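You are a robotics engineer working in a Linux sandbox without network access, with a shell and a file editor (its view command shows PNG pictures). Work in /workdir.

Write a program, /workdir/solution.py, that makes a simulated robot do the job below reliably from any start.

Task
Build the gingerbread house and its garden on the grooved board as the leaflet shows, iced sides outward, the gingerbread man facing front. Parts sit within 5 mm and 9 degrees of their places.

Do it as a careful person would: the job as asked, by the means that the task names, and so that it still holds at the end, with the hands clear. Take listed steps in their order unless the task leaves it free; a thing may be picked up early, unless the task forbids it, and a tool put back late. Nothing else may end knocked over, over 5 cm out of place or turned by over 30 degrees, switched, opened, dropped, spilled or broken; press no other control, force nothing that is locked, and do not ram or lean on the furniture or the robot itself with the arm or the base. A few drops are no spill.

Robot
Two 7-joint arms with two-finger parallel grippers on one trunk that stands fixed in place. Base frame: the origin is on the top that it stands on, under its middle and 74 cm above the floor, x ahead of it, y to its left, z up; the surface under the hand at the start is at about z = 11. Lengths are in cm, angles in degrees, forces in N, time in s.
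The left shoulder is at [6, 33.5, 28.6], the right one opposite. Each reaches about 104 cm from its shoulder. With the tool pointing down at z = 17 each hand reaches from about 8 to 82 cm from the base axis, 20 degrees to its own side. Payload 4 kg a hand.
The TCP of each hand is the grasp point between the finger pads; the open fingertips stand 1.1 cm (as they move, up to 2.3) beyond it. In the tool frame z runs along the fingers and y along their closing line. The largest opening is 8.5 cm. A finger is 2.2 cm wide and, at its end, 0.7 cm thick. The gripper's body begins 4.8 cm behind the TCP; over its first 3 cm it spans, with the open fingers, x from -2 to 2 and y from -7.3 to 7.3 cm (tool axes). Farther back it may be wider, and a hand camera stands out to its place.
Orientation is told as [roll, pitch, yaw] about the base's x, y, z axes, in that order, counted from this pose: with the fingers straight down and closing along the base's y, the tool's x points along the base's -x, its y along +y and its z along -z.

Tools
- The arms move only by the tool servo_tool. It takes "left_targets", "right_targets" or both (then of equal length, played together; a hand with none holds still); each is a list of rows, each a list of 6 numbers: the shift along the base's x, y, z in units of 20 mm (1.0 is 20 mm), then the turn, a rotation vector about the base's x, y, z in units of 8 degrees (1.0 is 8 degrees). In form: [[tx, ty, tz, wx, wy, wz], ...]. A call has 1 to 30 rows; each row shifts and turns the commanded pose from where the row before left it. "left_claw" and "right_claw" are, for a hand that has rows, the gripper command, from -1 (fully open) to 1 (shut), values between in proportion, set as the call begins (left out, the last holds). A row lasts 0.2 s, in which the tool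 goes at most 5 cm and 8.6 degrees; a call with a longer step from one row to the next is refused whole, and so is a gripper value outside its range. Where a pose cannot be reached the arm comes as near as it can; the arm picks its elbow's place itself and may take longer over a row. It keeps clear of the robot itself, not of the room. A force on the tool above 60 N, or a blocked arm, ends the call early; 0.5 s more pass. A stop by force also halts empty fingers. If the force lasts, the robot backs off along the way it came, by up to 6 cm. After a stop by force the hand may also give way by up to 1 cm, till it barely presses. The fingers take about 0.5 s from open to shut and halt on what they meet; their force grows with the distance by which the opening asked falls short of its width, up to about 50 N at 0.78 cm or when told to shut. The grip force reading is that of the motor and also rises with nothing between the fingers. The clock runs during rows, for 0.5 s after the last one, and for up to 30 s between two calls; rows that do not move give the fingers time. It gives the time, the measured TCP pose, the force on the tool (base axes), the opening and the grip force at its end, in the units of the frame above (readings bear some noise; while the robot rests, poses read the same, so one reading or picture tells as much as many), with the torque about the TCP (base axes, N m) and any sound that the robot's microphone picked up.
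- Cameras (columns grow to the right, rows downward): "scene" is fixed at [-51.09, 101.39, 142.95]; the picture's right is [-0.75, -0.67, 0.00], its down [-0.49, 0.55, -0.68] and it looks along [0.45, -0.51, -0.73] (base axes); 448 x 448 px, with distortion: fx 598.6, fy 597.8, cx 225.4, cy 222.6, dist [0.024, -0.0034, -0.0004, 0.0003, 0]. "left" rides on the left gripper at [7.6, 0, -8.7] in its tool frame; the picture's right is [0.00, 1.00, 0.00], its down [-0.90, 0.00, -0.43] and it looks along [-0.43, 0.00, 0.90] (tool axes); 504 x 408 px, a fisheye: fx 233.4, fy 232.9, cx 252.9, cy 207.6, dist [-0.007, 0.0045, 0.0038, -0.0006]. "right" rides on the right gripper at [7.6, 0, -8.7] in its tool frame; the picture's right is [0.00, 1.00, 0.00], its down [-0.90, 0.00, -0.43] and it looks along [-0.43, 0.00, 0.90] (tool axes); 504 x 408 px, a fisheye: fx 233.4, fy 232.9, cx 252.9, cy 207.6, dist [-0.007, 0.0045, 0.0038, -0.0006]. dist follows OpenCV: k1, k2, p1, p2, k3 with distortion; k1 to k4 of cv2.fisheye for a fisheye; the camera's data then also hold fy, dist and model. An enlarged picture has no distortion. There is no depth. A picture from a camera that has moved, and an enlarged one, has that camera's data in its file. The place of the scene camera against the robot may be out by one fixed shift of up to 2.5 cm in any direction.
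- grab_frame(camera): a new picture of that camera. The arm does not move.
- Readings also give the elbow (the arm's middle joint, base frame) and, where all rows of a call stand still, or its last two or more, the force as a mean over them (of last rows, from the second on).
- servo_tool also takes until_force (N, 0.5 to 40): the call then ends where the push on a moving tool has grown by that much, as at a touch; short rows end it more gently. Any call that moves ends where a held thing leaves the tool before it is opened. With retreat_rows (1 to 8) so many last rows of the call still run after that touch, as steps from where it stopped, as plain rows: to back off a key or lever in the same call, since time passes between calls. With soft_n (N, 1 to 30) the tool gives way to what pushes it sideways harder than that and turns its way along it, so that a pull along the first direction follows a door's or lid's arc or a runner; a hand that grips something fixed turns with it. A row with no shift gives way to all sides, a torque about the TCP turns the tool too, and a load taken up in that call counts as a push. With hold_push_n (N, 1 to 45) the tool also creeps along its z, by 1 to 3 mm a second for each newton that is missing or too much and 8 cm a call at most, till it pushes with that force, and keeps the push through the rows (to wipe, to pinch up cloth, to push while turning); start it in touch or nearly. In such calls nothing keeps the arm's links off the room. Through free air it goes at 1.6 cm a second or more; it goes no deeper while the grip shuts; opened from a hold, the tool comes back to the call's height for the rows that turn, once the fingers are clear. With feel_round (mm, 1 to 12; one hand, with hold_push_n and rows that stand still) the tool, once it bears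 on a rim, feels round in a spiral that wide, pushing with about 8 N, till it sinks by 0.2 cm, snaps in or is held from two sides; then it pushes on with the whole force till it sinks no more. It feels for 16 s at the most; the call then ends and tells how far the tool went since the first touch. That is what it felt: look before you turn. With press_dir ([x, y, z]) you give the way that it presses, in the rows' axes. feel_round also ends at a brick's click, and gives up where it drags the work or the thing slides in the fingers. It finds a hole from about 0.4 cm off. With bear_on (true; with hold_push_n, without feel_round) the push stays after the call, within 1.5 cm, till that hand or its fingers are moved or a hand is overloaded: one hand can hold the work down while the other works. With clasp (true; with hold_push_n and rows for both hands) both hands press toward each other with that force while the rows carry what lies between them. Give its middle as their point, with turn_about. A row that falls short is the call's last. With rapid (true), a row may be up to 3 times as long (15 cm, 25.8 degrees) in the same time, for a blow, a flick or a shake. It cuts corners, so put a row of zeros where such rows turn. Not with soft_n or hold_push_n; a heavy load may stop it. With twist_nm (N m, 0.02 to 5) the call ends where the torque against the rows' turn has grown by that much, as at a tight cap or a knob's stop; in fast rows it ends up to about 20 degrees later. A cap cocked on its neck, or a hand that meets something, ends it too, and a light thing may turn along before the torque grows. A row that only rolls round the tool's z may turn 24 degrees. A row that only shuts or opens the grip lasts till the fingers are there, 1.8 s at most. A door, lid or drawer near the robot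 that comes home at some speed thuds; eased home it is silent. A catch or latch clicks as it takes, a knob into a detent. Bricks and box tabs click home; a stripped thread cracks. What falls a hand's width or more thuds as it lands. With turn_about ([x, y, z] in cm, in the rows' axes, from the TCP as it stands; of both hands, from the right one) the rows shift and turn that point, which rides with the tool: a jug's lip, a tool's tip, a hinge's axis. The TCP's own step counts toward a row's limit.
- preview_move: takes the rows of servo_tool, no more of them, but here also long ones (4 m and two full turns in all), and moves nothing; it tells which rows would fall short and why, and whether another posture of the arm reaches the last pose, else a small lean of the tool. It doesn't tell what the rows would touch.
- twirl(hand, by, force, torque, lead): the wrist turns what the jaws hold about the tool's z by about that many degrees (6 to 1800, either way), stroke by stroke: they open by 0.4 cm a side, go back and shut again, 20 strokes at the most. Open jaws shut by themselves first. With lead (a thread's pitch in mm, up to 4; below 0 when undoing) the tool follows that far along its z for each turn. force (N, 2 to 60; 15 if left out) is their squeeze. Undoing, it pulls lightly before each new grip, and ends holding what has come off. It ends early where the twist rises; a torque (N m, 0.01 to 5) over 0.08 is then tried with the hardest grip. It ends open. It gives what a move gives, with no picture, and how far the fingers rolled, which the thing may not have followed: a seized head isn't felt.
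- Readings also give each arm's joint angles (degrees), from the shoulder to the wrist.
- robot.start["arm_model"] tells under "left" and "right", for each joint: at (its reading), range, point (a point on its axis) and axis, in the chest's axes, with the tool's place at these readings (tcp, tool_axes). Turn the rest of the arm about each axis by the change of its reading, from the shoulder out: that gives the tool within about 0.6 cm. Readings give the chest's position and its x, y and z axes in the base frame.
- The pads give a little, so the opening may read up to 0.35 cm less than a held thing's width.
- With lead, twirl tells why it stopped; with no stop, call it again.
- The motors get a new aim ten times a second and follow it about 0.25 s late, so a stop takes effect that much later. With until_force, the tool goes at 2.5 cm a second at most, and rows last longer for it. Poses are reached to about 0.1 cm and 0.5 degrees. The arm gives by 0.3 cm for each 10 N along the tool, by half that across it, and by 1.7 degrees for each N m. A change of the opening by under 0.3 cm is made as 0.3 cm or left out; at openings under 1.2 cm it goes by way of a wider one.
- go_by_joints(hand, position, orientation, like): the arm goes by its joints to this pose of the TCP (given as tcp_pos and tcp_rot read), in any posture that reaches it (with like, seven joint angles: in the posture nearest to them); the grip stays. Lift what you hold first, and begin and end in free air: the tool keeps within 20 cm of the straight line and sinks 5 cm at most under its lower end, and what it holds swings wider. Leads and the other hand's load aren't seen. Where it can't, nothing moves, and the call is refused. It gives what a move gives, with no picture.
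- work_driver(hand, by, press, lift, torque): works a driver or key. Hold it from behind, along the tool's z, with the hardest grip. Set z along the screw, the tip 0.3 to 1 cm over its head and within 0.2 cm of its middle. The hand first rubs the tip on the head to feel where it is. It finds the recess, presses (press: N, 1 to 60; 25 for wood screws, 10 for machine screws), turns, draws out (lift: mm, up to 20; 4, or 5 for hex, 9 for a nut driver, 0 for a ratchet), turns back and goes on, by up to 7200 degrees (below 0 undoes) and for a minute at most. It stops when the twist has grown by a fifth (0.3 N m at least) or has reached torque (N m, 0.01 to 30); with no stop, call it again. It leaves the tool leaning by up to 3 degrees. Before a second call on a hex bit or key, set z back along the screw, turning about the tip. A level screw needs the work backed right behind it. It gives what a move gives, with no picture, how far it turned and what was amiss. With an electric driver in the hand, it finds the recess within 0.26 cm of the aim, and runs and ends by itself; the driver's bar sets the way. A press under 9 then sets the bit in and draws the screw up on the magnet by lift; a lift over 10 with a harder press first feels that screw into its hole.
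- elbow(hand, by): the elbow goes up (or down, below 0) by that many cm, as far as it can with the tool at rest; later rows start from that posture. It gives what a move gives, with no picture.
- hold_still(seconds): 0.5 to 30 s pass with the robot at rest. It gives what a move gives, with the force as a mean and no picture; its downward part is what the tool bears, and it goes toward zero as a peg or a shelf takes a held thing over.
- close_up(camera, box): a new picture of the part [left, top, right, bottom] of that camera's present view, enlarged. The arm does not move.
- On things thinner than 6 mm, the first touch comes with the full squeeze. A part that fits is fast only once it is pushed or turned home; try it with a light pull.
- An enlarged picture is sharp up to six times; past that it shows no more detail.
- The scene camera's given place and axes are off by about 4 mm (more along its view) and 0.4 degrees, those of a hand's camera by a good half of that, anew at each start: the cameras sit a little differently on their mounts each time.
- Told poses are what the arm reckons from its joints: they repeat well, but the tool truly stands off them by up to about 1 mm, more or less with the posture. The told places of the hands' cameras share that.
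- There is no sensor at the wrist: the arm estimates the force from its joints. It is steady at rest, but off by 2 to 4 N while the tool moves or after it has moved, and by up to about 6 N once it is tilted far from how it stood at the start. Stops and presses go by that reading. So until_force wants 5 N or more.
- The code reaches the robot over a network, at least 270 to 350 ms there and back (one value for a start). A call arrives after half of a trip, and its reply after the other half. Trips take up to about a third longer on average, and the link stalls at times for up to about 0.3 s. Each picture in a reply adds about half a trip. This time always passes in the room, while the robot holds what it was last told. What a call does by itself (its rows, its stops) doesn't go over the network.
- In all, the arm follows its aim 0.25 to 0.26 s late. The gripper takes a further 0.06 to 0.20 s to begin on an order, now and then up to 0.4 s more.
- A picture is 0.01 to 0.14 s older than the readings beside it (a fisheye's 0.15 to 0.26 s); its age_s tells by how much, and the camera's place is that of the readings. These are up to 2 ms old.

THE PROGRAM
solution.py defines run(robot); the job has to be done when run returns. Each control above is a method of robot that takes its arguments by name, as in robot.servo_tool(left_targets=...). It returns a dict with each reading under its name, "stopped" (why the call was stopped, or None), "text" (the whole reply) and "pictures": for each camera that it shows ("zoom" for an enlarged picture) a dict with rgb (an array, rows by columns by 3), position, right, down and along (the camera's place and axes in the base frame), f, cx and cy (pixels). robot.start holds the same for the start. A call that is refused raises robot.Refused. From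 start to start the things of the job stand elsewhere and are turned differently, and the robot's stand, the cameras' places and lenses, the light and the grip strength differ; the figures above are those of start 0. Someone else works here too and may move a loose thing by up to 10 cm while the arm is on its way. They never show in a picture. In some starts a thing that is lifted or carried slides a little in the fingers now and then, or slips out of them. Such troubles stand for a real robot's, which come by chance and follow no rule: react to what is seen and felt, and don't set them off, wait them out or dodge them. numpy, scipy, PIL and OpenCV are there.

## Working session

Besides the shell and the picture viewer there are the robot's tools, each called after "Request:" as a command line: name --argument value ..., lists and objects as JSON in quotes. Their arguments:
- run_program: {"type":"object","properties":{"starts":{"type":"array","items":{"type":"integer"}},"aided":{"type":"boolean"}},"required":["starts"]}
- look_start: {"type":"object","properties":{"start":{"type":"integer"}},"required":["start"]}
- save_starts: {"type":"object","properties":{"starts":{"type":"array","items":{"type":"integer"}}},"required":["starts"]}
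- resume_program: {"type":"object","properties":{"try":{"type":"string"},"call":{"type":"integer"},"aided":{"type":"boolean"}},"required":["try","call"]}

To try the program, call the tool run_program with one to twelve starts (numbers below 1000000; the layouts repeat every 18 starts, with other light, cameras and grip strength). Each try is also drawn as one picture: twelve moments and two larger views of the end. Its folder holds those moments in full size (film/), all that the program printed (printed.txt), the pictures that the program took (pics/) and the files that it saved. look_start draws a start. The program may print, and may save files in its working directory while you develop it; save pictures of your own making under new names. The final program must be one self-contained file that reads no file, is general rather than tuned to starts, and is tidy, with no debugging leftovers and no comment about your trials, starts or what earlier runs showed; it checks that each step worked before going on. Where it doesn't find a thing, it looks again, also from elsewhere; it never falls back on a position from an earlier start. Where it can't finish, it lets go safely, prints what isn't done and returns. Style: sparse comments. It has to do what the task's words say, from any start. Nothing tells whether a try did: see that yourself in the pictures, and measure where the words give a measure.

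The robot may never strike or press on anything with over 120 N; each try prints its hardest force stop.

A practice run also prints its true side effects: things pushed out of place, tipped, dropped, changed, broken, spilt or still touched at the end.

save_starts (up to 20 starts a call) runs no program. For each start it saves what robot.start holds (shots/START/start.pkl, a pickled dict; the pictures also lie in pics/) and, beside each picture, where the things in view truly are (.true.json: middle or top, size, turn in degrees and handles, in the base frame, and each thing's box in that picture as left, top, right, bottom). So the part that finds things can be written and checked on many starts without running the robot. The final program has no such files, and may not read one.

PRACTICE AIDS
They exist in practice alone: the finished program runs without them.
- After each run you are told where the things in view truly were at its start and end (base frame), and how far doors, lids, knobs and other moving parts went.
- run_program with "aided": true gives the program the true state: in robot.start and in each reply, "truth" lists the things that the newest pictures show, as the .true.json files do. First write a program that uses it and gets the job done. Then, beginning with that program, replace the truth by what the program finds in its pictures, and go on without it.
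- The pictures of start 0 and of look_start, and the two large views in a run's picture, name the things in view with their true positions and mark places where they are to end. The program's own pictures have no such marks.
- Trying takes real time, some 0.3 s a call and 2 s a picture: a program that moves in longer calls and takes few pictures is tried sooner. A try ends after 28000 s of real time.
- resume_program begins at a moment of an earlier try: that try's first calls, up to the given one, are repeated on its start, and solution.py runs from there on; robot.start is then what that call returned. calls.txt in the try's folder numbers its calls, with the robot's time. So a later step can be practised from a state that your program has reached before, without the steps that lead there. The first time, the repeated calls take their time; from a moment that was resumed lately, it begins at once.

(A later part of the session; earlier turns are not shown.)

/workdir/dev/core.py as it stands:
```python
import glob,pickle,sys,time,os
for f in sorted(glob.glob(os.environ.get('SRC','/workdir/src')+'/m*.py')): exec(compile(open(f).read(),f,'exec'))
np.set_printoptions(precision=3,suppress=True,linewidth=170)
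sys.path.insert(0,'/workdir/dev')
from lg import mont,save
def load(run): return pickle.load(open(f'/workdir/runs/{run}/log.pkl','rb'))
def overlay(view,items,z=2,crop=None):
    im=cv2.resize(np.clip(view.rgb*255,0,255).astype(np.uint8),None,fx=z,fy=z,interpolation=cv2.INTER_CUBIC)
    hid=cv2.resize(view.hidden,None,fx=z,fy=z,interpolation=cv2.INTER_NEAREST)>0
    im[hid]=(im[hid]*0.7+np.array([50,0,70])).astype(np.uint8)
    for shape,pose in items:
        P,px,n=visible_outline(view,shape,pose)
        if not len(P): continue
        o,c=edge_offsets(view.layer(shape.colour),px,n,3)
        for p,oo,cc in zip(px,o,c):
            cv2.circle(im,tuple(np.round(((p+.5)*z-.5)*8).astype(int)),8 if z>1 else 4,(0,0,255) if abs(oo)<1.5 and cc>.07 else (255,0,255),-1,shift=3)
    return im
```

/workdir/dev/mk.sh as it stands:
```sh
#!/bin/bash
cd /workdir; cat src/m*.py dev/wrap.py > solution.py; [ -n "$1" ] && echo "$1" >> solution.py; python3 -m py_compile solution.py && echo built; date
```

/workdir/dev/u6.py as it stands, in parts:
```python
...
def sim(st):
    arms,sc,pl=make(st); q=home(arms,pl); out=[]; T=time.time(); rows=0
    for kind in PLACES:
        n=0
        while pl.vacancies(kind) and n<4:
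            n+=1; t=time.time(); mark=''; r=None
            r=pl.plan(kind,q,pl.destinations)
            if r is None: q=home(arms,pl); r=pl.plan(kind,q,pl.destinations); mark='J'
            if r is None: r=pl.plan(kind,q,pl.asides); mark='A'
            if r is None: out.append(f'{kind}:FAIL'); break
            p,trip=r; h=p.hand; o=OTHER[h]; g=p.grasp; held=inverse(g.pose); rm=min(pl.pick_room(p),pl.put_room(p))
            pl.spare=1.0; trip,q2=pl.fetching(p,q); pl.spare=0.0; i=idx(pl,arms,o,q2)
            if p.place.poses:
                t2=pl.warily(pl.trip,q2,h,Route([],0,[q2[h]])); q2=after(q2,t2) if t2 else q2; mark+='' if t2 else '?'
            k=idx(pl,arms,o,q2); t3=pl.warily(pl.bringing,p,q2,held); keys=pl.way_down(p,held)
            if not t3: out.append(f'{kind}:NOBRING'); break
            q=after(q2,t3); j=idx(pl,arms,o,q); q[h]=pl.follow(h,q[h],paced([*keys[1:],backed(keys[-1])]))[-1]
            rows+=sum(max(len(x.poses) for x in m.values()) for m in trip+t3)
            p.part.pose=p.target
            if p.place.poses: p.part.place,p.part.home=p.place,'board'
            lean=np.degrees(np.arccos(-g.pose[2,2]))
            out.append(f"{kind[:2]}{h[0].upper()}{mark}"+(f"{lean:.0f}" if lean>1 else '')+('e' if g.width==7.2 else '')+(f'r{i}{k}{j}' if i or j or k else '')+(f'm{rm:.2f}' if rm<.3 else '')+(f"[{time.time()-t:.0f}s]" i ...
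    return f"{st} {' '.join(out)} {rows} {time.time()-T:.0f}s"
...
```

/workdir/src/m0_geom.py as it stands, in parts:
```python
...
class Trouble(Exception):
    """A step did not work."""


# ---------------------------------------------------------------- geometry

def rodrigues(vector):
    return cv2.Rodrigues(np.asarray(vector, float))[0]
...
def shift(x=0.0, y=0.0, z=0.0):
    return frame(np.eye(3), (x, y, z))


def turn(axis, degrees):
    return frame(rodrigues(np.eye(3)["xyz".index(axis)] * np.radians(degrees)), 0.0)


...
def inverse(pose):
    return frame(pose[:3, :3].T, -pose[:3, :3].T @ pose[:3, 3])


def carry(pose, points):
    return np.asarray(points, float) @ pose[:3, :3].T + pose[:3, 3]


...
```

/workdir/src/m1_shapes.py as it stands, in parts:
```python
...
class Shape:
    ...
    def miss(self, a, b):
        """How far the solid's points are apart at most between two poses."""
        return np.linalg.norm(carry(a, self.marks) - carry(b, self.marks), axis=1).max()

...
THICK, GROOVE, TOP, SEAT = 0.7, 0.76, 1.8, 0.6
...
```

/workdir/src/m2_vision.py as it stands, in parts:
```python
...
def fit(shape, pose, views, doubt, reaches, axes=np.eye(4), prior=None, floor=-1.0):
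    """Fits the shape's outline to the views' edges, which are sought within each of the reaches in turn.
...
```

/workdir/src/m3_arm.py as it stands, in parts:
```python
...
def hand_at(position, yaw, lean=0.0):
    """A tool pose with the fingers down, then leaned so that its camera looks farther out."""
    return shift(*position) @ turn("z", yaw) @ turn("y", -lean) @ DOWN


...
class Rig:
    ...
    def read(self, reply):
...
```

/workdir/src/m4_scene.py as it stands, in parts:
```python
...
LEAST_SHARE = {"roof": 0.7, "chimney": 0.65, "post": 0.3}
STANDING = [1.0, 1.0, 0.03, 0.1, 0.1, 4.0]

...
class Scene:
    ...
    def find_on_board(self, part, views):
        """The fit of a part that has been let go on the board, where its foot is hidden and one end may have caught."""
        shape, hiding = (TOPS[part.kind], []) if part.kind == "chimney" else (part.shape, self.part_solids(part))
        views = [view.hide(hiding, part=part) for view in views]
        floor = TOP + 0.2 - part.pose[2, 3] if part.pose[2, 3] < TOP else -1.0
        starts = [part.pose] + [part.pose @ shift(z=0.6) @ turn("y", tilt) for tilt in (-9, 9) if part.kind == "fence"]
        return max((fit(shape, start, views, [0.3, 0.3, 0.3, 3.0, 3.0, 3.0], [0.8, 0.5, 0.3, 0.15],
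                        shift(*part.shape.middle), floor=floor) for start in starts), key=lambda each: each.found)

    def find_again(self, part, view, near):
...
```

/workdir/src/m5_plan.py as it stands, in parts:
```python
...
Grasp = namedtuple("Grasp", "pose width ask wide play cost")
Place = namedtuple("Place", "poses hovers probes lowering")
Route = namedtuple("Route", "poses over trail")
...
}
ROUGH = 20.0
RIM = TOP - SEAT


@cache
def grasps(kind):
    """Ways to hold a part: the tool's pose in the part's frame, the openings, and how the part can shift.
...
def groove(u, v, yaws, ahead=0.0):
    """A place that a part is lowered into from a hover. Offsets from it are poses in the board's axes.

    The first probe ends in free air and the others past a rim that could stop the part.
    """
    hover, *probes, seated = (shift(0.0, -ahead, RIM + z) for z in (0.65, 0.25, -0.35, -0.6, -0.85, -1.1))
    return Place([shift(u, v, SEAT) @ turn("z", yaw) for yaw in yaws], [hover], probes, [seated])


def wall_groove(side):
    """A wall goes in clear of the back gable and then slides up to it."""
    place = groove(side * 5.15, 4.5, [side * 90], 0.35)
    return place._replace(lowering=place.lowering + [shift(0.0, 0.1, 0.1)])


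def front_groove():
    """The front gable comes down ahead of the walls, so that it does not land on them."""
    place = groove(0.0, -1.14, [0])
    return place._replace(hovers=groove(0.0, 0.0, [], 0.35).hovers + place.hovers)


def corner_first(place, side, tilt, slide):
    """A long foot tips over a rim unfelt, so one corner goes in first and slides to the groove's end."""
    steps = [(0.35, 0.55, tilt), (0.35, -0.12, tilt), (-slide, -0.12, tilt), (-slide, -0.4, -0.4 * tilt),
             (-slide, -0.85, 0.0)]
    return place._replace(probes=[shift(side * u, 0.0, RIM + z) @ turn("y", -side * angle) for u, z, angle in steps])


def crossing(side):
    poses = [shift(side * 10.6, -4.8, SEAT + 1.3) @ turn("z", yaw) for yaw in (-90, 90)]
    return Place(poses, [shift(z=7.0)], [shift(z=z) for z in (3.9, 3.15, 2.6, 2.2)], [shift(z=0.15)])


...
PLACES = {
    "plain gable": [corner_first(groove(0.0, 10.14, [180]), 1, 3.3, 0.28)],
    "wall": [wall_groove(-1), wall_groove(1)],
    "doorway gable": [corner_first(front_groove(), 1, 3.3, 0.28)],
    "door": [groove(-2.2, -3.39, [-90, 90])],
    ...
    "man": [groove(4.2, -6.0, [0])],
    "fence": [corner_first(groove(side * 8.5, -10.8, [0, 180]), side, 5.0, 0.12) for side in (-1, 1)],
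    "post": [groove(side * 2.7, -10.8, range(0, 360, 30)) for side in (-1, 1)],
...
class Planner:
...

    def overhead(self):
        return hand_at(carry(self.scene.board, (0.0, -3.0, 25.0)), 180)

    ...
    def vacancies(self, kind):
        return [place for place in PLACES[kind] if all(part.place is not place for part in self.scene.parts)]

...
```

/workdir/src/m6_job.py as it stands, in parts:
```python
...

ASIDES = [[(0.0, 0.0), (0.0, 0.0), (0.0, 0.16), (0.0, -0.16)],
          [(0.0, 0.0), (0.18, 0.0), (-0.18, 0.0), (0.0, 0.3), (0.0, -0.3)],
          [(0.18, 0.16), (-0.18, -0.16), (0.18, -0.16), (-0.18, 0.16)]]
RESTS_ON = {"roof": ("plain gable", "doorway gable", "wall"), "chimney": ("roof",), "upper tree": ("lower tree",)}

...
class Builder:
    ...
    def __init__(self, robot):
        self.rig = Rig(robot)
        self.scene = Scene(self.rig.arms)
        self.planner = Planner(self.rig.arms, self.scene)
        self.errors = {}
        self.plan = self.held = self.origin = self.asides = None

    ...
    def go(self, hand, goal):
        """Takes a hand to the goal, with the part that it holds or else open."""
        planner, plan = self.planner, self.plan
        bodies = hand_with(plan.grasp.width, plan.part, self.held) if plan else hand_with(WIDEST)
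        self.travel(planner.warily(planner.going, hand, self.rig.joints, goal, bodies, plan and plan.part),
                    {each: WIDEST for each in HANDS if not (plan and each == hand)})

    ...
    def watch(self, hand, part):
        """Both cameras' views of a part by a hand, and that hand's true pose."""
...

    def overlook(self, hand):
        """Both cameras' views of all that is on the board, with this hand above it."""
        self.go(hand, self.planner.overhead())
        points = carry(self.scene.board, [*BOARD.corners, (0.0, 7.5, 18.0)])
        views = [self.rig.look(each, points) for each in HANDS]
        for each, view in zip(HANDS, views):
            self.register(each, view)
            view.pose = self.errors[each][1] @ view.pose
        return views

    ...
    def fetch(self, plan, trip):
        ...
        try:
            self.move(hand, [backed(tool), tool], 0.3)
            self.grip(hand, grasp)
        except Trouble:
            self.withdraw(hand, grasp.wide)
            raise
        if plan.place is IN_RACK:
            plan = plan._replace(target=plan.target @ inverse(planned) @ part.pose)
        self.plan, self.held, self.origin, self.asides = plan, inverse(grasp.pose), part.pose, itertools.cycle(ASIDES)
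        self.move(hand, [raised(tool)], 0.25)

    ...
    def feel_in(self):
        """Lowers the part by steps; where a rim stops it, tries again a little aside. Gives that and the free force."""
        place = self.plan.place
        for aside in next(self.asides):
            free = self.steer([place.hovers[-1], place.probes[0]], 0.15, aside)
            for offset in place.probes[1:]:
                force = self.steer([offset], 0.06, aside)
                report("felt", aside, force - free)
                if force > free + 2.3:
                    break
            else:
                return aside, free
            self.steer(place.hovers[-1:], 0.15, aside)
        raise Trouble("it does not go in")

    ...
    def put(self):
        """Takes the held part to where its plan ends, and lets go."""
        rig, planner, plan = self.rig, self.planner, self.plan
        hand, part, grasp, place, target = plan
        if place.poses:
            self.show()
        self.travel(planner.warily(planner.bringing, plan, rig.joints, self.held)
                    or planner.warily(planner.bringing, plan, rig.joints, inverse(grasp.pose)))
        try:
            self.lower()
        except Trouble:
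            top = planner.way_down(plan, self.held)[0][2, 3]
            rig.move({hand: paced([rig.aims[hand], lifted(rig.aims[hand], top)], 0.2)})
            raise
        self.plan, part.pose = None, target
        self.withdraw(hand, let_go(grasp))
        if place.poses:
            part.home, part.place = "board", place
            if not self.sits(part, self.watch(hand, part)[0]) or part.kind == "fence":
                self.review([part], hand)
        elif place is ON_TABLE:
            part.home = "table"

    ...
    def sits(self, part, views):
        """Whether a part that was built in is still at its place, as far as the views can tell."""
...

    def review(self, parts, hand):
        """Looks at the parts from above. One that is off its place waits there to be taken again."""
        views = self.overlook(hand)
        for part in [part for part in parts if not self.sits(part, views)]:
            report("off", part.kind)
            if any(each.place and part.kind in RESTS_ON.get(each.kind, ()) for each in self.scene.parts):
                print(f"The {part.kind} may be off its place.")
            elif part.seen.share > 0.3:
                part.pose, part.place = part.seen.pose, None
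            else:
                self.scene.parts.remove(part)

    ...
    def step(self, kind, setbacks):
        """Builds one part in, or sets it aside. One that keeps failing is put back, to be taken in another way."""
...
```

```bash
cd /workdir; python3 - <<'E'
import re
def sub(path, old, new):
    s=open(path).read(); assert s.count(old)==1,(path,old,s.count(old)); open(path,'w').write(s.replace(old,new))
P='src/m5_plan.py'; J='src/m6_job.py'; S='src/m4_scene.py'
sub(P,'Place = namedtuple("Place", "poses hovers probes lowering")','Place = namedtuple("Place", "poses hovers probes lowering asides", defaults=[()])')
sub(P,'''ROUGH = 20.0
RIM = TOP - SEAT
''','''ROUGH = 20.0
RIM = TOP - SEAT
ASIDES = [[(0.0, 0.0), (0.0, 0.0), (0.0, 0.16), (0.0, -0.16)],
          [(0.0, 0.0), (0.18, 0.0), (-0.18, 0.0), (0.0, 0.3), (0.0, -0.3)],
          [(0.18, 0.16), (-0.18, -0.16), (0.18, -0.16), (-0.18, 0.16)]]
''')
sub(J,'''ASIDES = [[(0.0, 0.0), (0.0, 0.0), (0.0, 0.16), (0.0, -0.16)],
          [(0.0, 0.0), (0.18, 0.0), (-0.18, 0.0), (0.0, 0.3), (0.0, -0.3)],
          [(0.18, 0.16), (-0.18, -0.16), (0.18, -0.16), (-0.18, 0.16)]]
''','')
sub(P,'''    The first probe ends in free air and the others past a rim that could stop the part.
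    """''','''    The first probe ends in free air and the others past a rim that could stop the part. The asides are tried in
    groups; between two groups the part is measured anew.
    """''')
sub(P,'for yaw in yaws], [hover], probes, [seated])','for yaw in yaws], [hover], probes, [seated], ASIDES)')
sub(P,'''    """A wall goes in clear of the back gable and then slides up to it."""
    place = groove(side * 5.15, 4.5, [side * 90], 0.35)
    return place._replace(lowering=place.lowering + [shift(0.0, 0.1, 0.1)])


def front_groove():
    """The front gable comes down ahead of the walls, so that it does not land on them."""
    place = groove(0.0, -1.14, [0])
    return place._replace(hovers=groove(0.0, 0.0, [], 0.35).hovers + place.hovers)


def corner_first(place, side, tilt, slide):
    """A long foot tips over a rim unfelt, so one corner goes in first and slides to the groove's end."""
    steps = [(0.35, 0.55, tilt), (0.35, -0.12, tilt), (-slide, -0.12, tilt), (-slide, -0.4, -0.4 * tilt),
             (-slide, -0.85, 0.0)]
    return place._replace(probes=[shift(side * u, 0.0, RIM + z) @ turn("y", -side * angle) for u, z, angle in steps])
''','''XXXX''')
sub(P,'''def wall_groove(side):
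XXXX''','''def from_ahead(place):
    """The part comes down ahead of those behind it, so that it does not land on them, and then moves up to them."""
    return place._replace(hovers=groove(0.0, 0.0, [], 0.35).hovers + place.hovers)


def corner_first(place, side, tilt, slide, past):
    """A long foot tips over a rim unfelt, so one corner goes in first and is kept against the groove's end.

    A rim turns such a part in the fingers, so it is measured anew after each miss.
    """
    steps = [(0.35, 0.55, tilt), (0.35, -0.12, tilt), (-slide, -0.12, tilt), (-2 * slide, -0.5, -past),
             (-2 * slide, -0.85, -past), (0.0, -1.05, 0.0)]
    return place._replace(probes=[shift(side * u, 0.0, RIM + z) @ turn("y", -side * angle) for u, z, angle in steps],
                          asides=[[(0.0, y)] for y in (0.0, 0.0, 0.13, -0.13)])
''')
sub(P,'for z in (3.9, 3.15, 2.6, 2.2)], [shift(z=0.15)])','for z in (3.9, 3.15, 2.6, 2.2)], [shift(z=0.15)], ASIDES)')
sub(P,'''[corner_first(groove(0.0, 10.14, [180]), 1, 3.3, 0.28)],
    "wall": [wall_groove(-1), wall_groove(1)],
    "doorway gable": [corner_first(front_groove(), 1, 3.3, 0.28)],''','''[corner_first(groove(0.0, 10.14, [180]), 1, 3.3, 0.25, 2.6)],
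    "wall": [from_ahead(groove(side * 5.15, 4.5, [side * 90], -0.18)) for side in (-1, 1)],
    "doorway gable": [corner_first(from_ahead(groove(0.0, -1.14, [0])), 1, 3.3, 0.25, 2.6)],''')
sub(P,'side, 5.0, 0.12) for','side, 5.0, 0.15, 4.5) for')
sub(P,'''    def overhead(self):
        return hand_at(carry(self.scene.board, (0.0, -3.0, 25.0)), 180)''','''    def overhead(self, behind=0.0):
        return hand_at(carry(self.scene.board, (0.0, behind - 3.0, 25.0)), 180)''')
sub(J,'''    def overlook(self, hand):
        """Both cameras' views of all that is on the board, with this hand above it."""
        self.go(hand, self.planner.overhead())''','''    def overlook(self, hand, behind):
        """Both cameras' views of all that is on the board, with this hand above it."""
        self.go(hand, self.planner.overhead(behind))''')
sub(J,'''        self.plan, self.held, self.origin, self.asides = plan, inverse(grasp.pose), part.pose, itertools.cycle(ASIDES)
''','''        self.plan, self.held, self.origin, self.tries = plan, inverse(grasp.pose), part.pose, itertools.count()
''')
sub(J,'self.plan = self.held = self.origin = self.asides = None','self.plan = self.held = self.origin = self.tries = None')
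sub(J,'for aside in next(self.asides):','for aside in place.asides[next(self.tries) % len(place.asides)]:')
sub(J,'''            if not self.sits(part, self.watch(hand, part)[0]) or part.kind == "fence":
                self.review([part], hand)''','''            if part.kind in CAUGHT or not self.sits(part, self.watch(hand, part)[0]):
                self.review([part], hand, 16.0 * ("gable" in part.kind))''')
sub(J,'''    def review(self, parts, hand):
        """Looks at the parts from above. One that is off its place waits there to be taken again."""
        views = self.overlook(hand)''','''    def review(self, parts, hand, behind=0.0):
        """Looks at the parts from above. One that is off its place waits there to be taken again."""
        views = self.overlook(hand, behind)''')
sub(S,'STANDING = [','CAUGHT = {"fence": 9.5, "plain gable": 6.5, "doorway gable": 6.5}  # the tilt with one end on the rim\nSTANDING = [')
sub(S,'''        starts = [part.pose] + [part.pose @ shift(z=0.6) @ turn("y", tilt) for tilt in (-9, 9) if part.kind == "fence"]
        return max((fit(shape, start, views, [0.3, 0.3, 0.3, 3.0, 3.0, 3.0], [0.8, 0.5, 0.3, 0.15],
                        shift(*part.shape.middle), floor=floor) for start in starts), key=lambda each: each.found)
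''','''        starts = [part.pose] + [part.pose @ shift(-0.3 * way, 0.0, 0.6) @ turn("y", way * CAUGHT[part.kind])
                                for way in (-1, 1) if part.kind in CAUGHT and part.place]
        plain, *tilted = (fit(shape, start, views, [0.3, 0.3, 0.3, 3.0, 3.0, 3.0], [0.8, 0.5, 0.3, 0.15],
                              shift(*part.shape.middle), floor=floor) for start in starts)
        better = [each for each in tilted if each.found > plain.found + 5 and each.share > plain.share + 0.05]
        return max(better, key=lambda each: each.found, default=plain)
''')
E
sed -n '/def choose(self, kind)/,/def fetch/p;/# ---- the whole/,$p' src/m6_job.py; grep -E "^fence relea" /tmp/r3.txt | awk '{print}' | head -80
```

```text
    def choose(self, kind):
        """A plan for a part of that kind: to build it in, or else to set it where it is easier to take."""
        planner = self.planner
        if not self.scene.waiting(kind):
            self.look_for(kind)
        if not self.scene.waiting(kind):
            raise Trouble("it is nowhere to be seen")
        chosen = planner.plan(kind, self.rig.joints, planner.destinations)
        if not chosen:
            self.regroup(HANDS)
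            chosen = next(filter(None, (planner.plan(kind, self.rig.joints, ends, spare) for spare in (1.0, 0.0)
                                        for ends in (planner.destinations, planner.asides))), None)
        if not chosen:
            raise Trouble("there is no way to reach it")
        return chosen

    def fetch(self, plan, trip):
    # ---- the whole

    def step(self, kind, setbacks):
        """Builds one part in, or sets it aside. One that keeps failing is put back, to be taken in another way."""
        if self.plan is None:
            plan, trip = self.choose(kind)
            self.planner.failures[plan.hand, id(plan.part), id(plan.grasp)] += setbacks > 1
            self.fetch(plan, trip)
        elif setbacks % 4 == 0:
            self.put_back()
            return
        else:
            self.rig.call("elbow", hand=self.plan.hand, by=30.0)
            if self.planner.stuck(OTHER[self.plan.hand], self.rig.joints):
                self.regroup([OTHER[self.plan.hand]])
        self.put()

    def complete(self, kind):
        setbacks = 0
        for _ in range(12):
            if not self.planner.vacancies(kind):
                return
            try:
                self.step(kind, setbacks)
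            except Trouble as trouble:
                report("trouble", trouble)
                setbacks += 1
                if self.plan and self.rig.squeeze[self.plan.hand] < 0.7:
                    self.plan.part.pose, self.plan = self.origin, None
        if self.plan:
            self.put_back()

    def build(self):
        """Goes through the leaflet's steps, and once more for what the review finds amiss."""
        for _ in range(2):
            for kind in PLACES:
                if not any(map(self.planner.vacancies, RESTS_ON.get(kind, ()))):
                    self.complete(kind)
            hand = min(HANDS, key=lambda each: np.linalg.norm(self.rig.tools[each] - self.planner.overhead()))
            self.review([part for part in self.scene.parts if part.place], hand)
            if not any(map(self.planner.vacancies, PLACES)):
                break


def run(robot):
    builder = Builder(robot)
    try:
        builder.get_ready()
        builder.survey()
        builder.build()
    except Trouble as trouble:
        print("Stopped:", trouble)
    if builder.scene.parts and builder.plan is None:
        with suppress(Trouble):
            builder.regroup(HANDS)
    undone = [kind for kind in PLACES for _ in builder.planner.vacancies(kind)]
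    print("Not in place: " + ", ".join(undone) if undone else "The house and its garden are built.")
fence relea 18 371 t0 | 99/100:-1 53/71:-8 56/72:-8 88/106:8 94/106:9 | best tilt -0.7 z -0.09 x -0.09
fence relea 18 374 t0 | 77/83:-1 61/83:-10 61/83:-10 49/84:9 48/80:8 | best tilt -1.3 z -0.16 x -0.01
fence relea 18 400 t0 | 62/62:-0 73/78:-11 69/77:-10 49/54:10 52/54:10 | best tilt -10.6 z 0.22 x -0.17
fence relea 18 403 t0 | 86/87:2 52/83:-9 45/81:-8 76/87:8 71/88:8 | best tilt 1.5 z -0.05 x 0.02
fence relea 18 457 t0 | 68/72:-1 60/77:-9 56/73:-8 36/68:9 40/68:8 | best tilt -1.0 z -0.15 x -0.00
fence relea 18 457 t0 | 80/92:0 52/89:-9 68/89:-6 71/92:6 62/92:7 | best tilt 0.5 z -0.10 x 0.04
fence relea 20 352 t0 | 71/73:0 60/83:-8 71/83:-8 57/65:10 57/65:10 | best tilt 0.3 z -0.06 x 0.04
fence relea 20 355 t0 | 75/79:2 34/85:-9 47/80:-8 59/80:8 57/80:8 | best tilt 2.2 z -0.09 x 0.01
fence relea 20 381 t0 | 65/65:1 64/71:-9 66/71:-9 56/63:11 56/63:11 | best tilt -9.1 z 0.29 x 0.30
fence relea 20 384 t0 | 73/79:2 42/82:-8 50/80:-7 63/81:7 61/80:7 | best tilt 2.2 z -0.07 x -0.00
fence relea 20 437 t0 | 62/67:2 27/68:-9 30/68:-9 49/68:8 50/68:8 | best tilt 1.6 z -0.14 x 0.02
fence relea 20 437 t0 | 65/83:-1 51/80:-8 53/80:-8 66/91:7 64/91:7 | best tilt 6.7 z 0.21 x -0.08
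fence relea 21 370 t0 | 78/78:1 79/92:-8 83/92:-8 59/66:9 62/66:10 | best tilt -8.2 z 0.25 x 0.17
fence relea 21 373 t0 | 75/82:1 42/80:-9 54/80:-7 63/83:9 61/83:8 | best tilt 1.4 z -0.10 x -0.03
fence relea 21 402 t0 | 49/50:0 53/64:-9 56/62:-10 44/47:10 47/48:10 | best tilt -10.0 z 0.44 x 0.22
fence relea 21 405 t0 | 86/88:1 49/85:-9 43/83:-9 71/88:10 69/88:9 | best tilt 1.1 z -0.10 x -0.01
fence relea 21 458 t0 | 77/77:1 44/76:-10 46/77:-9 60/82:9 64/79:8 | best tilt 1.1 z -0.05 x -0.03
fence relea 21 458 t0 | 73/86:0 51/84:-9 48/83:-9 61/92:7 59/90:8 | best tilt 0.1 z -0.10 x -0.05
fence relea 22 425 t1 | 76/76:1 75/87:-9 78/87:-9 63/66:10 60/67:10 | best tilt -9.4 z 0.19 x -0.01
fence relea 22 428 t1 | 73/82:2 44/83:-9 47/80:-8 64/84:8 58/83:8 | best tilt 1.9 z -0.08 x 0.01
fence relea 22 454 t0 | 52/56:0 56/67:-9 58/66:-10 52/54:10 22/49:10 | best tilt -9.7 z 0.44 x 0.27
fence relea 22 457 t0 | 80/83:1 42/83:-9 42/80:-8 65/83:10 58/85:8 | best tilt 1.4 z -0.14 x -0.00
fence relea 22 513 t0 | 65/71:2 37/71:-9 30/68:-9 58/76:9 57/72:8 | best tilt 1.7 z -0.10 x -0.05
fence relea 22 513 t0 | 74/92:0 43/82:-10 68/89:-5 68/92:6 67/92:7 | best tilt 0.2 z -0.10 x 0.04
fence relea 22 541 t0 | 69/74:2 27/70:-9 32/68:-8 58/77:10 55/74:8 | best tilt 1.6 z -0.09 x -0.04
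fence relea 22 541 t0 | 74/92:-0 48/83:-9 66/89:-6 68/92:6 66/92:7 | best tilt -0.2 z -0.13 x 0.03
fence relea 23 365 t0 | 71/72:1 75/83:-8 75/83:-9 54/63:9 56/64:10 | best tilt -8.4 z 0.34 x 0.06
fence relea 23 368 t0 | 76/80:2 35/80:-9 49/80:-8 64/80:8 58/79:8 | best tilt 2.1 z -0.08 x -0.00
fence relea 23 397 t0 | 50/50:0 55/64:-10 47/55:-9 44/46:10 47/47:10 | best tilt -9.6 z 0.53 x -0.22
fence relea 23 400 t0 | 87/89:1 54/86:-9 53/86:-9 72/87:9 73/87:9 | best tilt 1.3 z -0.09 x -0.01
fence relea 23 453 t0 | 76/86:0 47/80:-8 45/80:-9 66/90:6 67/91:6 | best tilt 0.3 z -0.04 x -0.01
fence relea 23 453 t0 | 63/66:2 27/67:-9 37/68:-8 58/69:8 59/69:8 | best tilt 1.9 z -0.11 x 0.01
fence relea 24 375 t0 | 78/78:-0 32/60:-10 30/58:-9 71/81:8 72/80:8 | best tilt -0.2 z -0.17 x -0.14
fence relea 24 378 t0 | 77/80:-2 57/78:-9 58/77:-8 52/83:8 55/84:7 | best tilt -1.6 z -0.12 x -0.04
fence relea 24 406 t0 | 91/91:1 83/95:-5 82/95:-5 76/81:6 50/76:10 | best tilt 0.9 z -0.13 x 0.08
fence relea 24 409 t0 | 79/81:1 45/83:-8 49/82:-8 64/78:7 61/77:7 | best tilt 1.4 z -0.10 x 0.00
fence relea 24 462 t0 | 85/92:1 70/92:-6 68/92:-6 72/92:5 71/91:5 | best tilt 0.7 z -0.00 x -0.07
fence relea 24 462 t0 | 67/70:2 36/70:-9 41/73:-8 58/68:7 57/68:7 | best tilt 1.8 z -0.13 x -0.00
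fence relea 25 412 t11 | 53/62:2 51/61:-9 52/67:-9 53/63:10 57/63:9 | best tilt 9.4 z 0.61 x -0.25
fence relea 25 416 t11 | 75/92:5 30/91:-9 34/91:-8 87/92:9 92/92:10 | best tilt 9.9 z 0.58 x -0.23
fence relea 25 462 t0 | 105/108:-0 75/91:-9 100/109:-4 95/108:5 95/108:5 | best tilt -0.2 z -0.11 x -0.03
fence relea 25 466 t0 | 92/92:-0 73/92:-5 72/92:-5 75/92:6 72/92:6 | best tilt -0.1 z -0.04 x 0.05
fence relea 25 553 t0 | 68/73:1 39/79:-8 46/78:-7 62/72:6 56/72:7 | best tilt 1.5 z -0.08 x 0.03
fence relea 25 581 t0 | 73/74:2 47/79:-7 46/77:-7 60/72:7 58/73:7 | best tilt 1.6 z -0.07 x 0.02
fence relea 26 436 t0 | 76/76:-0 70/81:-9 76/85:-9 58/63:10 60/63:10 | best tilt -0.0 z -0.11 x 0.06
fence relea 26 439 t0 | 78/83:1 41/80:-9 46/80:-8 60/83:9 63/83:8 | best tilt 1.5 z -0.09 x -0.02
fence relea 26 465 t0 | 63/63:0 46/60:-9 46/58:-9 54/60:10 59/59:11 | best tilt 0.1 z -0.20 x 0.19
fence relea 26 468 t0 | 77/83:1 40/80:-9 44/80:-8 65/85:9 65/85:9 | best tilt 1.4 z -0.11 x 0.00
fence relea 26 523 t0 | 69/75:2 32/70:-9 31/68:-9 62/73:8 64/75:7 | best tilt 1.8 z -0.08 x -0.01
fence relea 26 523 t0 | 77/92:0 56/84:-8 70/89:-5 71/92:6 68/92:7 | best tilt 0.1 z -0.10 x 0.01
fence relea 27 359 t0 | 65/65:1 84/90:-9 73/77:-10 55/57:10 52/57:10 | best tilt -9.4 z 0.28 x -0.26
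fence relea 27 362 t0 | 89/92:1 49/89:-9 56/89:-9 74/92:10 69/87:9 | best tilt 1.4 z -0.08 x 0.01
fence relea 27 413 t0 | 51/51:0 49/55:-10 49/55:-10 47/47:11 47/47:10 | best tilt 0.3 z -0.10 x 0.10
fence relea 27 416 t0 | 75/80:1 44/80:-9 51/80:-7 62/81:8 57/81:8 | best tilt 1.2 z -0.07 x -0.01
fence relea 27 476 t0 | 64/71:1 34/68:-9 31/68:-9 53/72:8 54/71:6 | best tilt 1.2 z 0.01 x -0.02
fence relea 27 476 t0 | 70/85:-0 50/80:-9 51/80:-9 71/92:6 65/90:7 | best tilt 5.9 z 0.21 x -0.05
fence relea 31 368 t0 | 63/67:-0 48/61:-11 51/62:-11 51/63:9 54/62:10 | best tilt -0.5 z -0.17 x -0.20
fence relea 31 371 t0 | 76/79:-1 65/80:-8 59/80:-8 47/80:9 51/80:8 | best tilt -0.9 z -0.08 x -0.02
fence relea 31 398 t0 | 98/104:1 82/89:-8 92/103:-4 95/105:5 94/105:5 | best tilt 0.6 z -0.14 x -0.08
fence relea 31 402 t0 | 78/92:-0 70/92:-5 77/92:-4 74/92:6 73/92:6 | best tilt -0.3 z -0.03 x 0.06
fence relea 31 454 t0 | 70/84:1 67/92:-6 67/91:-6 50/81:8 51/80:8 | best tilt 0.8 z -0.03 x -0.03
fence relea 31 454 t0 | 64/65:2 29/68:-9 29/68:-9 57/70:8 56/70:8 | best tilt 1.9 z -0.13 x 0.05
fence relea 32 425 t0 | 70/74:-1 66/72:-9 65/71:-9 64/75:5 64/74:5 | best tilt -0.6 z -0.09 x -0.05
fence relea 32 429 t0 | 90/92:-0 77/92:-5 72/92:-5 76/92:6 71/92:6 | best tilt -0.1 z -0.04 x 0.00
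fence relea 32 475 t0 | 108/111:0 44/75:-9 99/111:-4 69/81:3 68/81:3 | best tilt 0.2 z -0.06 x -0.01
fence relea 32 479 t0 | 90/92:-0 75/92:-4 75/92:-5 72/92:6 70/92:6 | best tilt -0.4 z -0.04 x 0.05
fence relea 32 532 t0 | 63/72:2 33/78:-8 44/76:-8 52/71:7 47/72:7 | best tilt 2.0 z -0.11 x -0.02
fence relea 32 532 t0 | 90/92:-0 73/92:-5 70/92:-6 64/92:7 65/92:7 | best tilt -0.4 z -0.03 x 0.05
fence relea 34 347 t0 | 66/67:1 56/59:-10 48/55:-10 52/62:9 48/58:9 | best tilt 0.9 z -0.05 x -0.05
fence relea 34 350 t0 | 80/83:-1 65/86:-10 58/86:-9 49/83:9 48/83:8 | best tilt -0.6 z -0.08 x 0.01
fence relea 34 376 t0 | 80/83:-0 63/72:-11 64/76:-11 83/87:9 82/89:9 | best tilt 9.3 z 0.36 x 0.07
fence relea 34 379 t0 | 79/86:-1 54/83:-9 57/83:-8 46/81:9 51/82:7 | best tilt -0.6 z 0.04 x 0.02
fence relea 34 432 t0 | 80/83:1 70/92:-6 71/90:-6 57/85:10 56/84:9 | best tilt 0.6 z -0.06 x -0.01
fence relea 34 432 t0 | 68/74:-1 62/80:-8 64/80:-7 48/77:9 46/77:8 | best tilt -1.3 z 0.06 x 0.05
```

```bash
cd /workdir; python3 - <<'E'
def sub(path, old, new):
    s=open(path).read(); assert s.count(old)==1,(path,old,s.count(old)); open(path,'w').write(s.replace(old,new))
J='src/m6_job.py'; G='src/m0_geom.py'
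sub(G,'''    """A step did not work."""
''','''    """A step did not work."""


class Impasse(Trouble):
    """Trying the step again would not help."""
''')
sub(J,'raise Trouble("it is nowhere to be seen")','raise Impasse("it is nowhere to be seen")')
sub(J,'raise Trouble("there is no way to reach it")','raise Impasse("there is no way to reach it")')
sub(J,'elif setbacks % 4 == 0:','elif setbacks % 5 == 0:')
sub(J,'''        for _ in range(12):
            if not self.planner.vacancies(kind):
                return
            try:
                self.step(kind, setbacks)
            except Trouble as trouble:''','''        for _ in range(15):
            if not self.planner.vacancies(kind):
                return
            try:
                self.step(kind, setbacks)
            except Impasse as impasse:
                print(f"The {kind} has to wait: {impasse}.")
                return
            except Trouble as trouble:''')
E
time OMP_NUM_THREADS=1 timeout 570 python3 dev/u6.py "[7,14,6,0,1,2,3,4,5,8,9,10,11,12,13,15,16,17]"
```

```text
7 plR waL15r500 waRr400x-1.8 doL15r001 doRr401x0.4 roRr004 roL12r005 chRA34@[ 46. -46.] chRr001 loL15 loLr501 upR8r501 upRA45 upL8r401 maLr401B feR22r401x2.6 feRA37e feL8r401 poR15 poRA15r004@[ 46. -46.] poR 925 62s
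14 plRr001 waL15r500 waRr500x-1.8 doL15r001 doRr401x0.4 roR20 roL27 chRr001 loL15 loR37r001m0.30[22s] upR8r400 upRA45 upL8r400 maLr500 feRJ15r401[10s]x2.6 feRA37e feL8r401 poR15 poL 798 75smultiprocessing.pool.RemoteTraceback: 
"""
Traceback (most recent call last):
  File "/workdir/dev/u6.py", line 23, in sim
    p,trip=r; h=p.hand; o=OTHER[h]; g=p.grasp; held=inverse(g.pose); rm=min(pl.pick_room(p),pl.put_room(p))
    ^^^^^^
TypeError: cannot unpack non-iterable bool object
"""

The above exception was the direct cause of the following exception:

Traceback (most recent call last):
  File "/workdir/dev/u6.py", line 38, in <module>
    for x in P.imap(sim,eval(sys.argv[1]) if len(sys.argv)>1 else range(18)): print(x,flush=True)
             ~~~~~~^^^^^^^^^^^^^^^^^^^^^^^^^^^^^^^^^^^^^^^^^^^^^^^^^^^^^^^^^
TypeError: cannot unpack non-iterable bool object

real	1m18.656s
user	2m33.310s
sys	0m0.134s
```

```bash
cd /workdir; sed -i 's/if r is None/if not r/g' dev/u6.py; time OMP_NUM_THREADS=1 timeout 575 python3 dev/u6.py "[6,0,1,2,3,4,5,8,9,10,11,12,13,15,16,17]"
```

```text
6 plR waR15 waL22 doL8r001 doL15x0.4 roR12 roL27 chR45 loRJ15 loL15 upL8r400 upR8r500 maR feR15r400 feL15r400[11s]x1.4 poR poL 774 50s
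0 plR waR waL15x-1.0 doL doL8x0.4 roR roL12 chR loR8 loL8 upR8 upL maR feL22 feR22x1.4 poL15 poL30r103 657 38s
1 plR8 waR waL15x-1.0 doL doLx0.4 roL12 roR27 chR15 loR loL15 upR upL8 maR feR15 feL45[13s]x-2.6 poR poL15 672 46s
2 plR waR waL15x-1.0 doL doL8x0.4 roL12 roR12 chR loR loL15 upR8 upL8 maR feR15 feL22 poR poL30r001 634 32s
3 plR waR waL15x-1.0 doL doL8x0.4 roL roR27 chR loR loL8 upL8 upR maR feR15 feL22 poR poL15 631 33s
4 plR waR waL15x-1.0 doL doLx0.4 roL roR12 chR loR loL15 upR upL8 maR feR15 feL30r001 poR poL30r001 650 34s
5 plR waR waL15x-1.0 doL doL8x0.4 roL12 roR27 chR loR loL15 upR upL8 maR feR15 feL22 poL15 poR15 681 34s
8 plR waR waL15x-1.0 doL doL8x0.4 roL12 roR20 chR loR loL8 upR upL8 maR feR15 feL22 poR15 poL30r001 653 35s
9 plR waR waL15x-1.0 doL doL8x0.4 roL27 roR27 chR loR loL8 upL8 upR maR feR15 feL22 poR poL15 637 32s
10 plR waR waL15x-1.0 doL doL8x0.4 roL12 roR20 chR15 loR8 loL8 upL8r400 upR8r500 maR feL37r001 feL8r401 poL poR15 681 38s
11 plR waR waL15x-1.0 doL doL8x0.4 roL12 roR20 chR30 loR loL8 upR8 upL8 maR feR15 feL15 poR poL 653 32s
12 plR waR waL15x-1.0 doL doL8x0.4 roL12 roR27 chR loL8 loR8 upR8 upL maR feL22 feR30r001x1.4 poR poL 665 34s
13 plR waR8 waL15x-1.0 doLr001 doL8x0.4 roRr003 roL20r004 chR loL8 loR15 upL8 upL8r501 maR feL30r001 feL15r501 poL poR15 763 35s
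15 plR waR waL15x-1.0 doL doLx0.4 roR12 roL27 chR loR loL15 upR8 upL8 maR feR15 feL30r001 poR poL15 670 33s
16 plR waR waL15x-1.0 doL doL8x0.4 roR12 roL27 chR loL loR8 upL8 upR8 maL15r300 feL22 feR15 poL poR15 624 31s
17 plR waR8 waL15x-1.0 doL doL8x0.4 roR roL chLr100 loR8 loL15 upR8 upL8 maR feL30r001 feR30r001x1.4 poL poR15 707 31s
real	4m50.811s
user	9m13.557s
sys	0m0.241s
```

```bash
cd /workdir; grep "== fence" runs/019_start1/notes.txt runs/019_start17/notes.txt | cut -c1-140; dev/mk.sh
```

```text
runs/019_start1/notes.txt:331 533s plan == fence right g(-0.3 0.0 4.5) z(0.26 0.00 -0.97) at (29 -11) to (8.5 -10.8) j(55 45 -24 76 18 63 98
runs/019_start1/notes.txt:359 581s plan == fence left g(-2.1 0.0 4.1) z(0.71 0.00 -0.71) at (28 52) to (-8.5 -10.8) j(-25 5 25 107 -23 97 -3
runs/019_start17/notes.txt:333 562s plan == fence left g(-0.5 0.0 4.4) z(0.50 0.00 -0.87) at (23 37) to (-8.5 -10.8) j(-10 -8 9 120 -31 84 -
runs/019_start17/notes.txt:364 618s plan == fence right g(0.9 0.0 4.3) z(0.50 0.00 -0.87) at (24 -25) to (8.5 -10.8) j(28 -10 17 121 -35 68 
built
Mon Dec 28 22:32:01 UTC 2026
```

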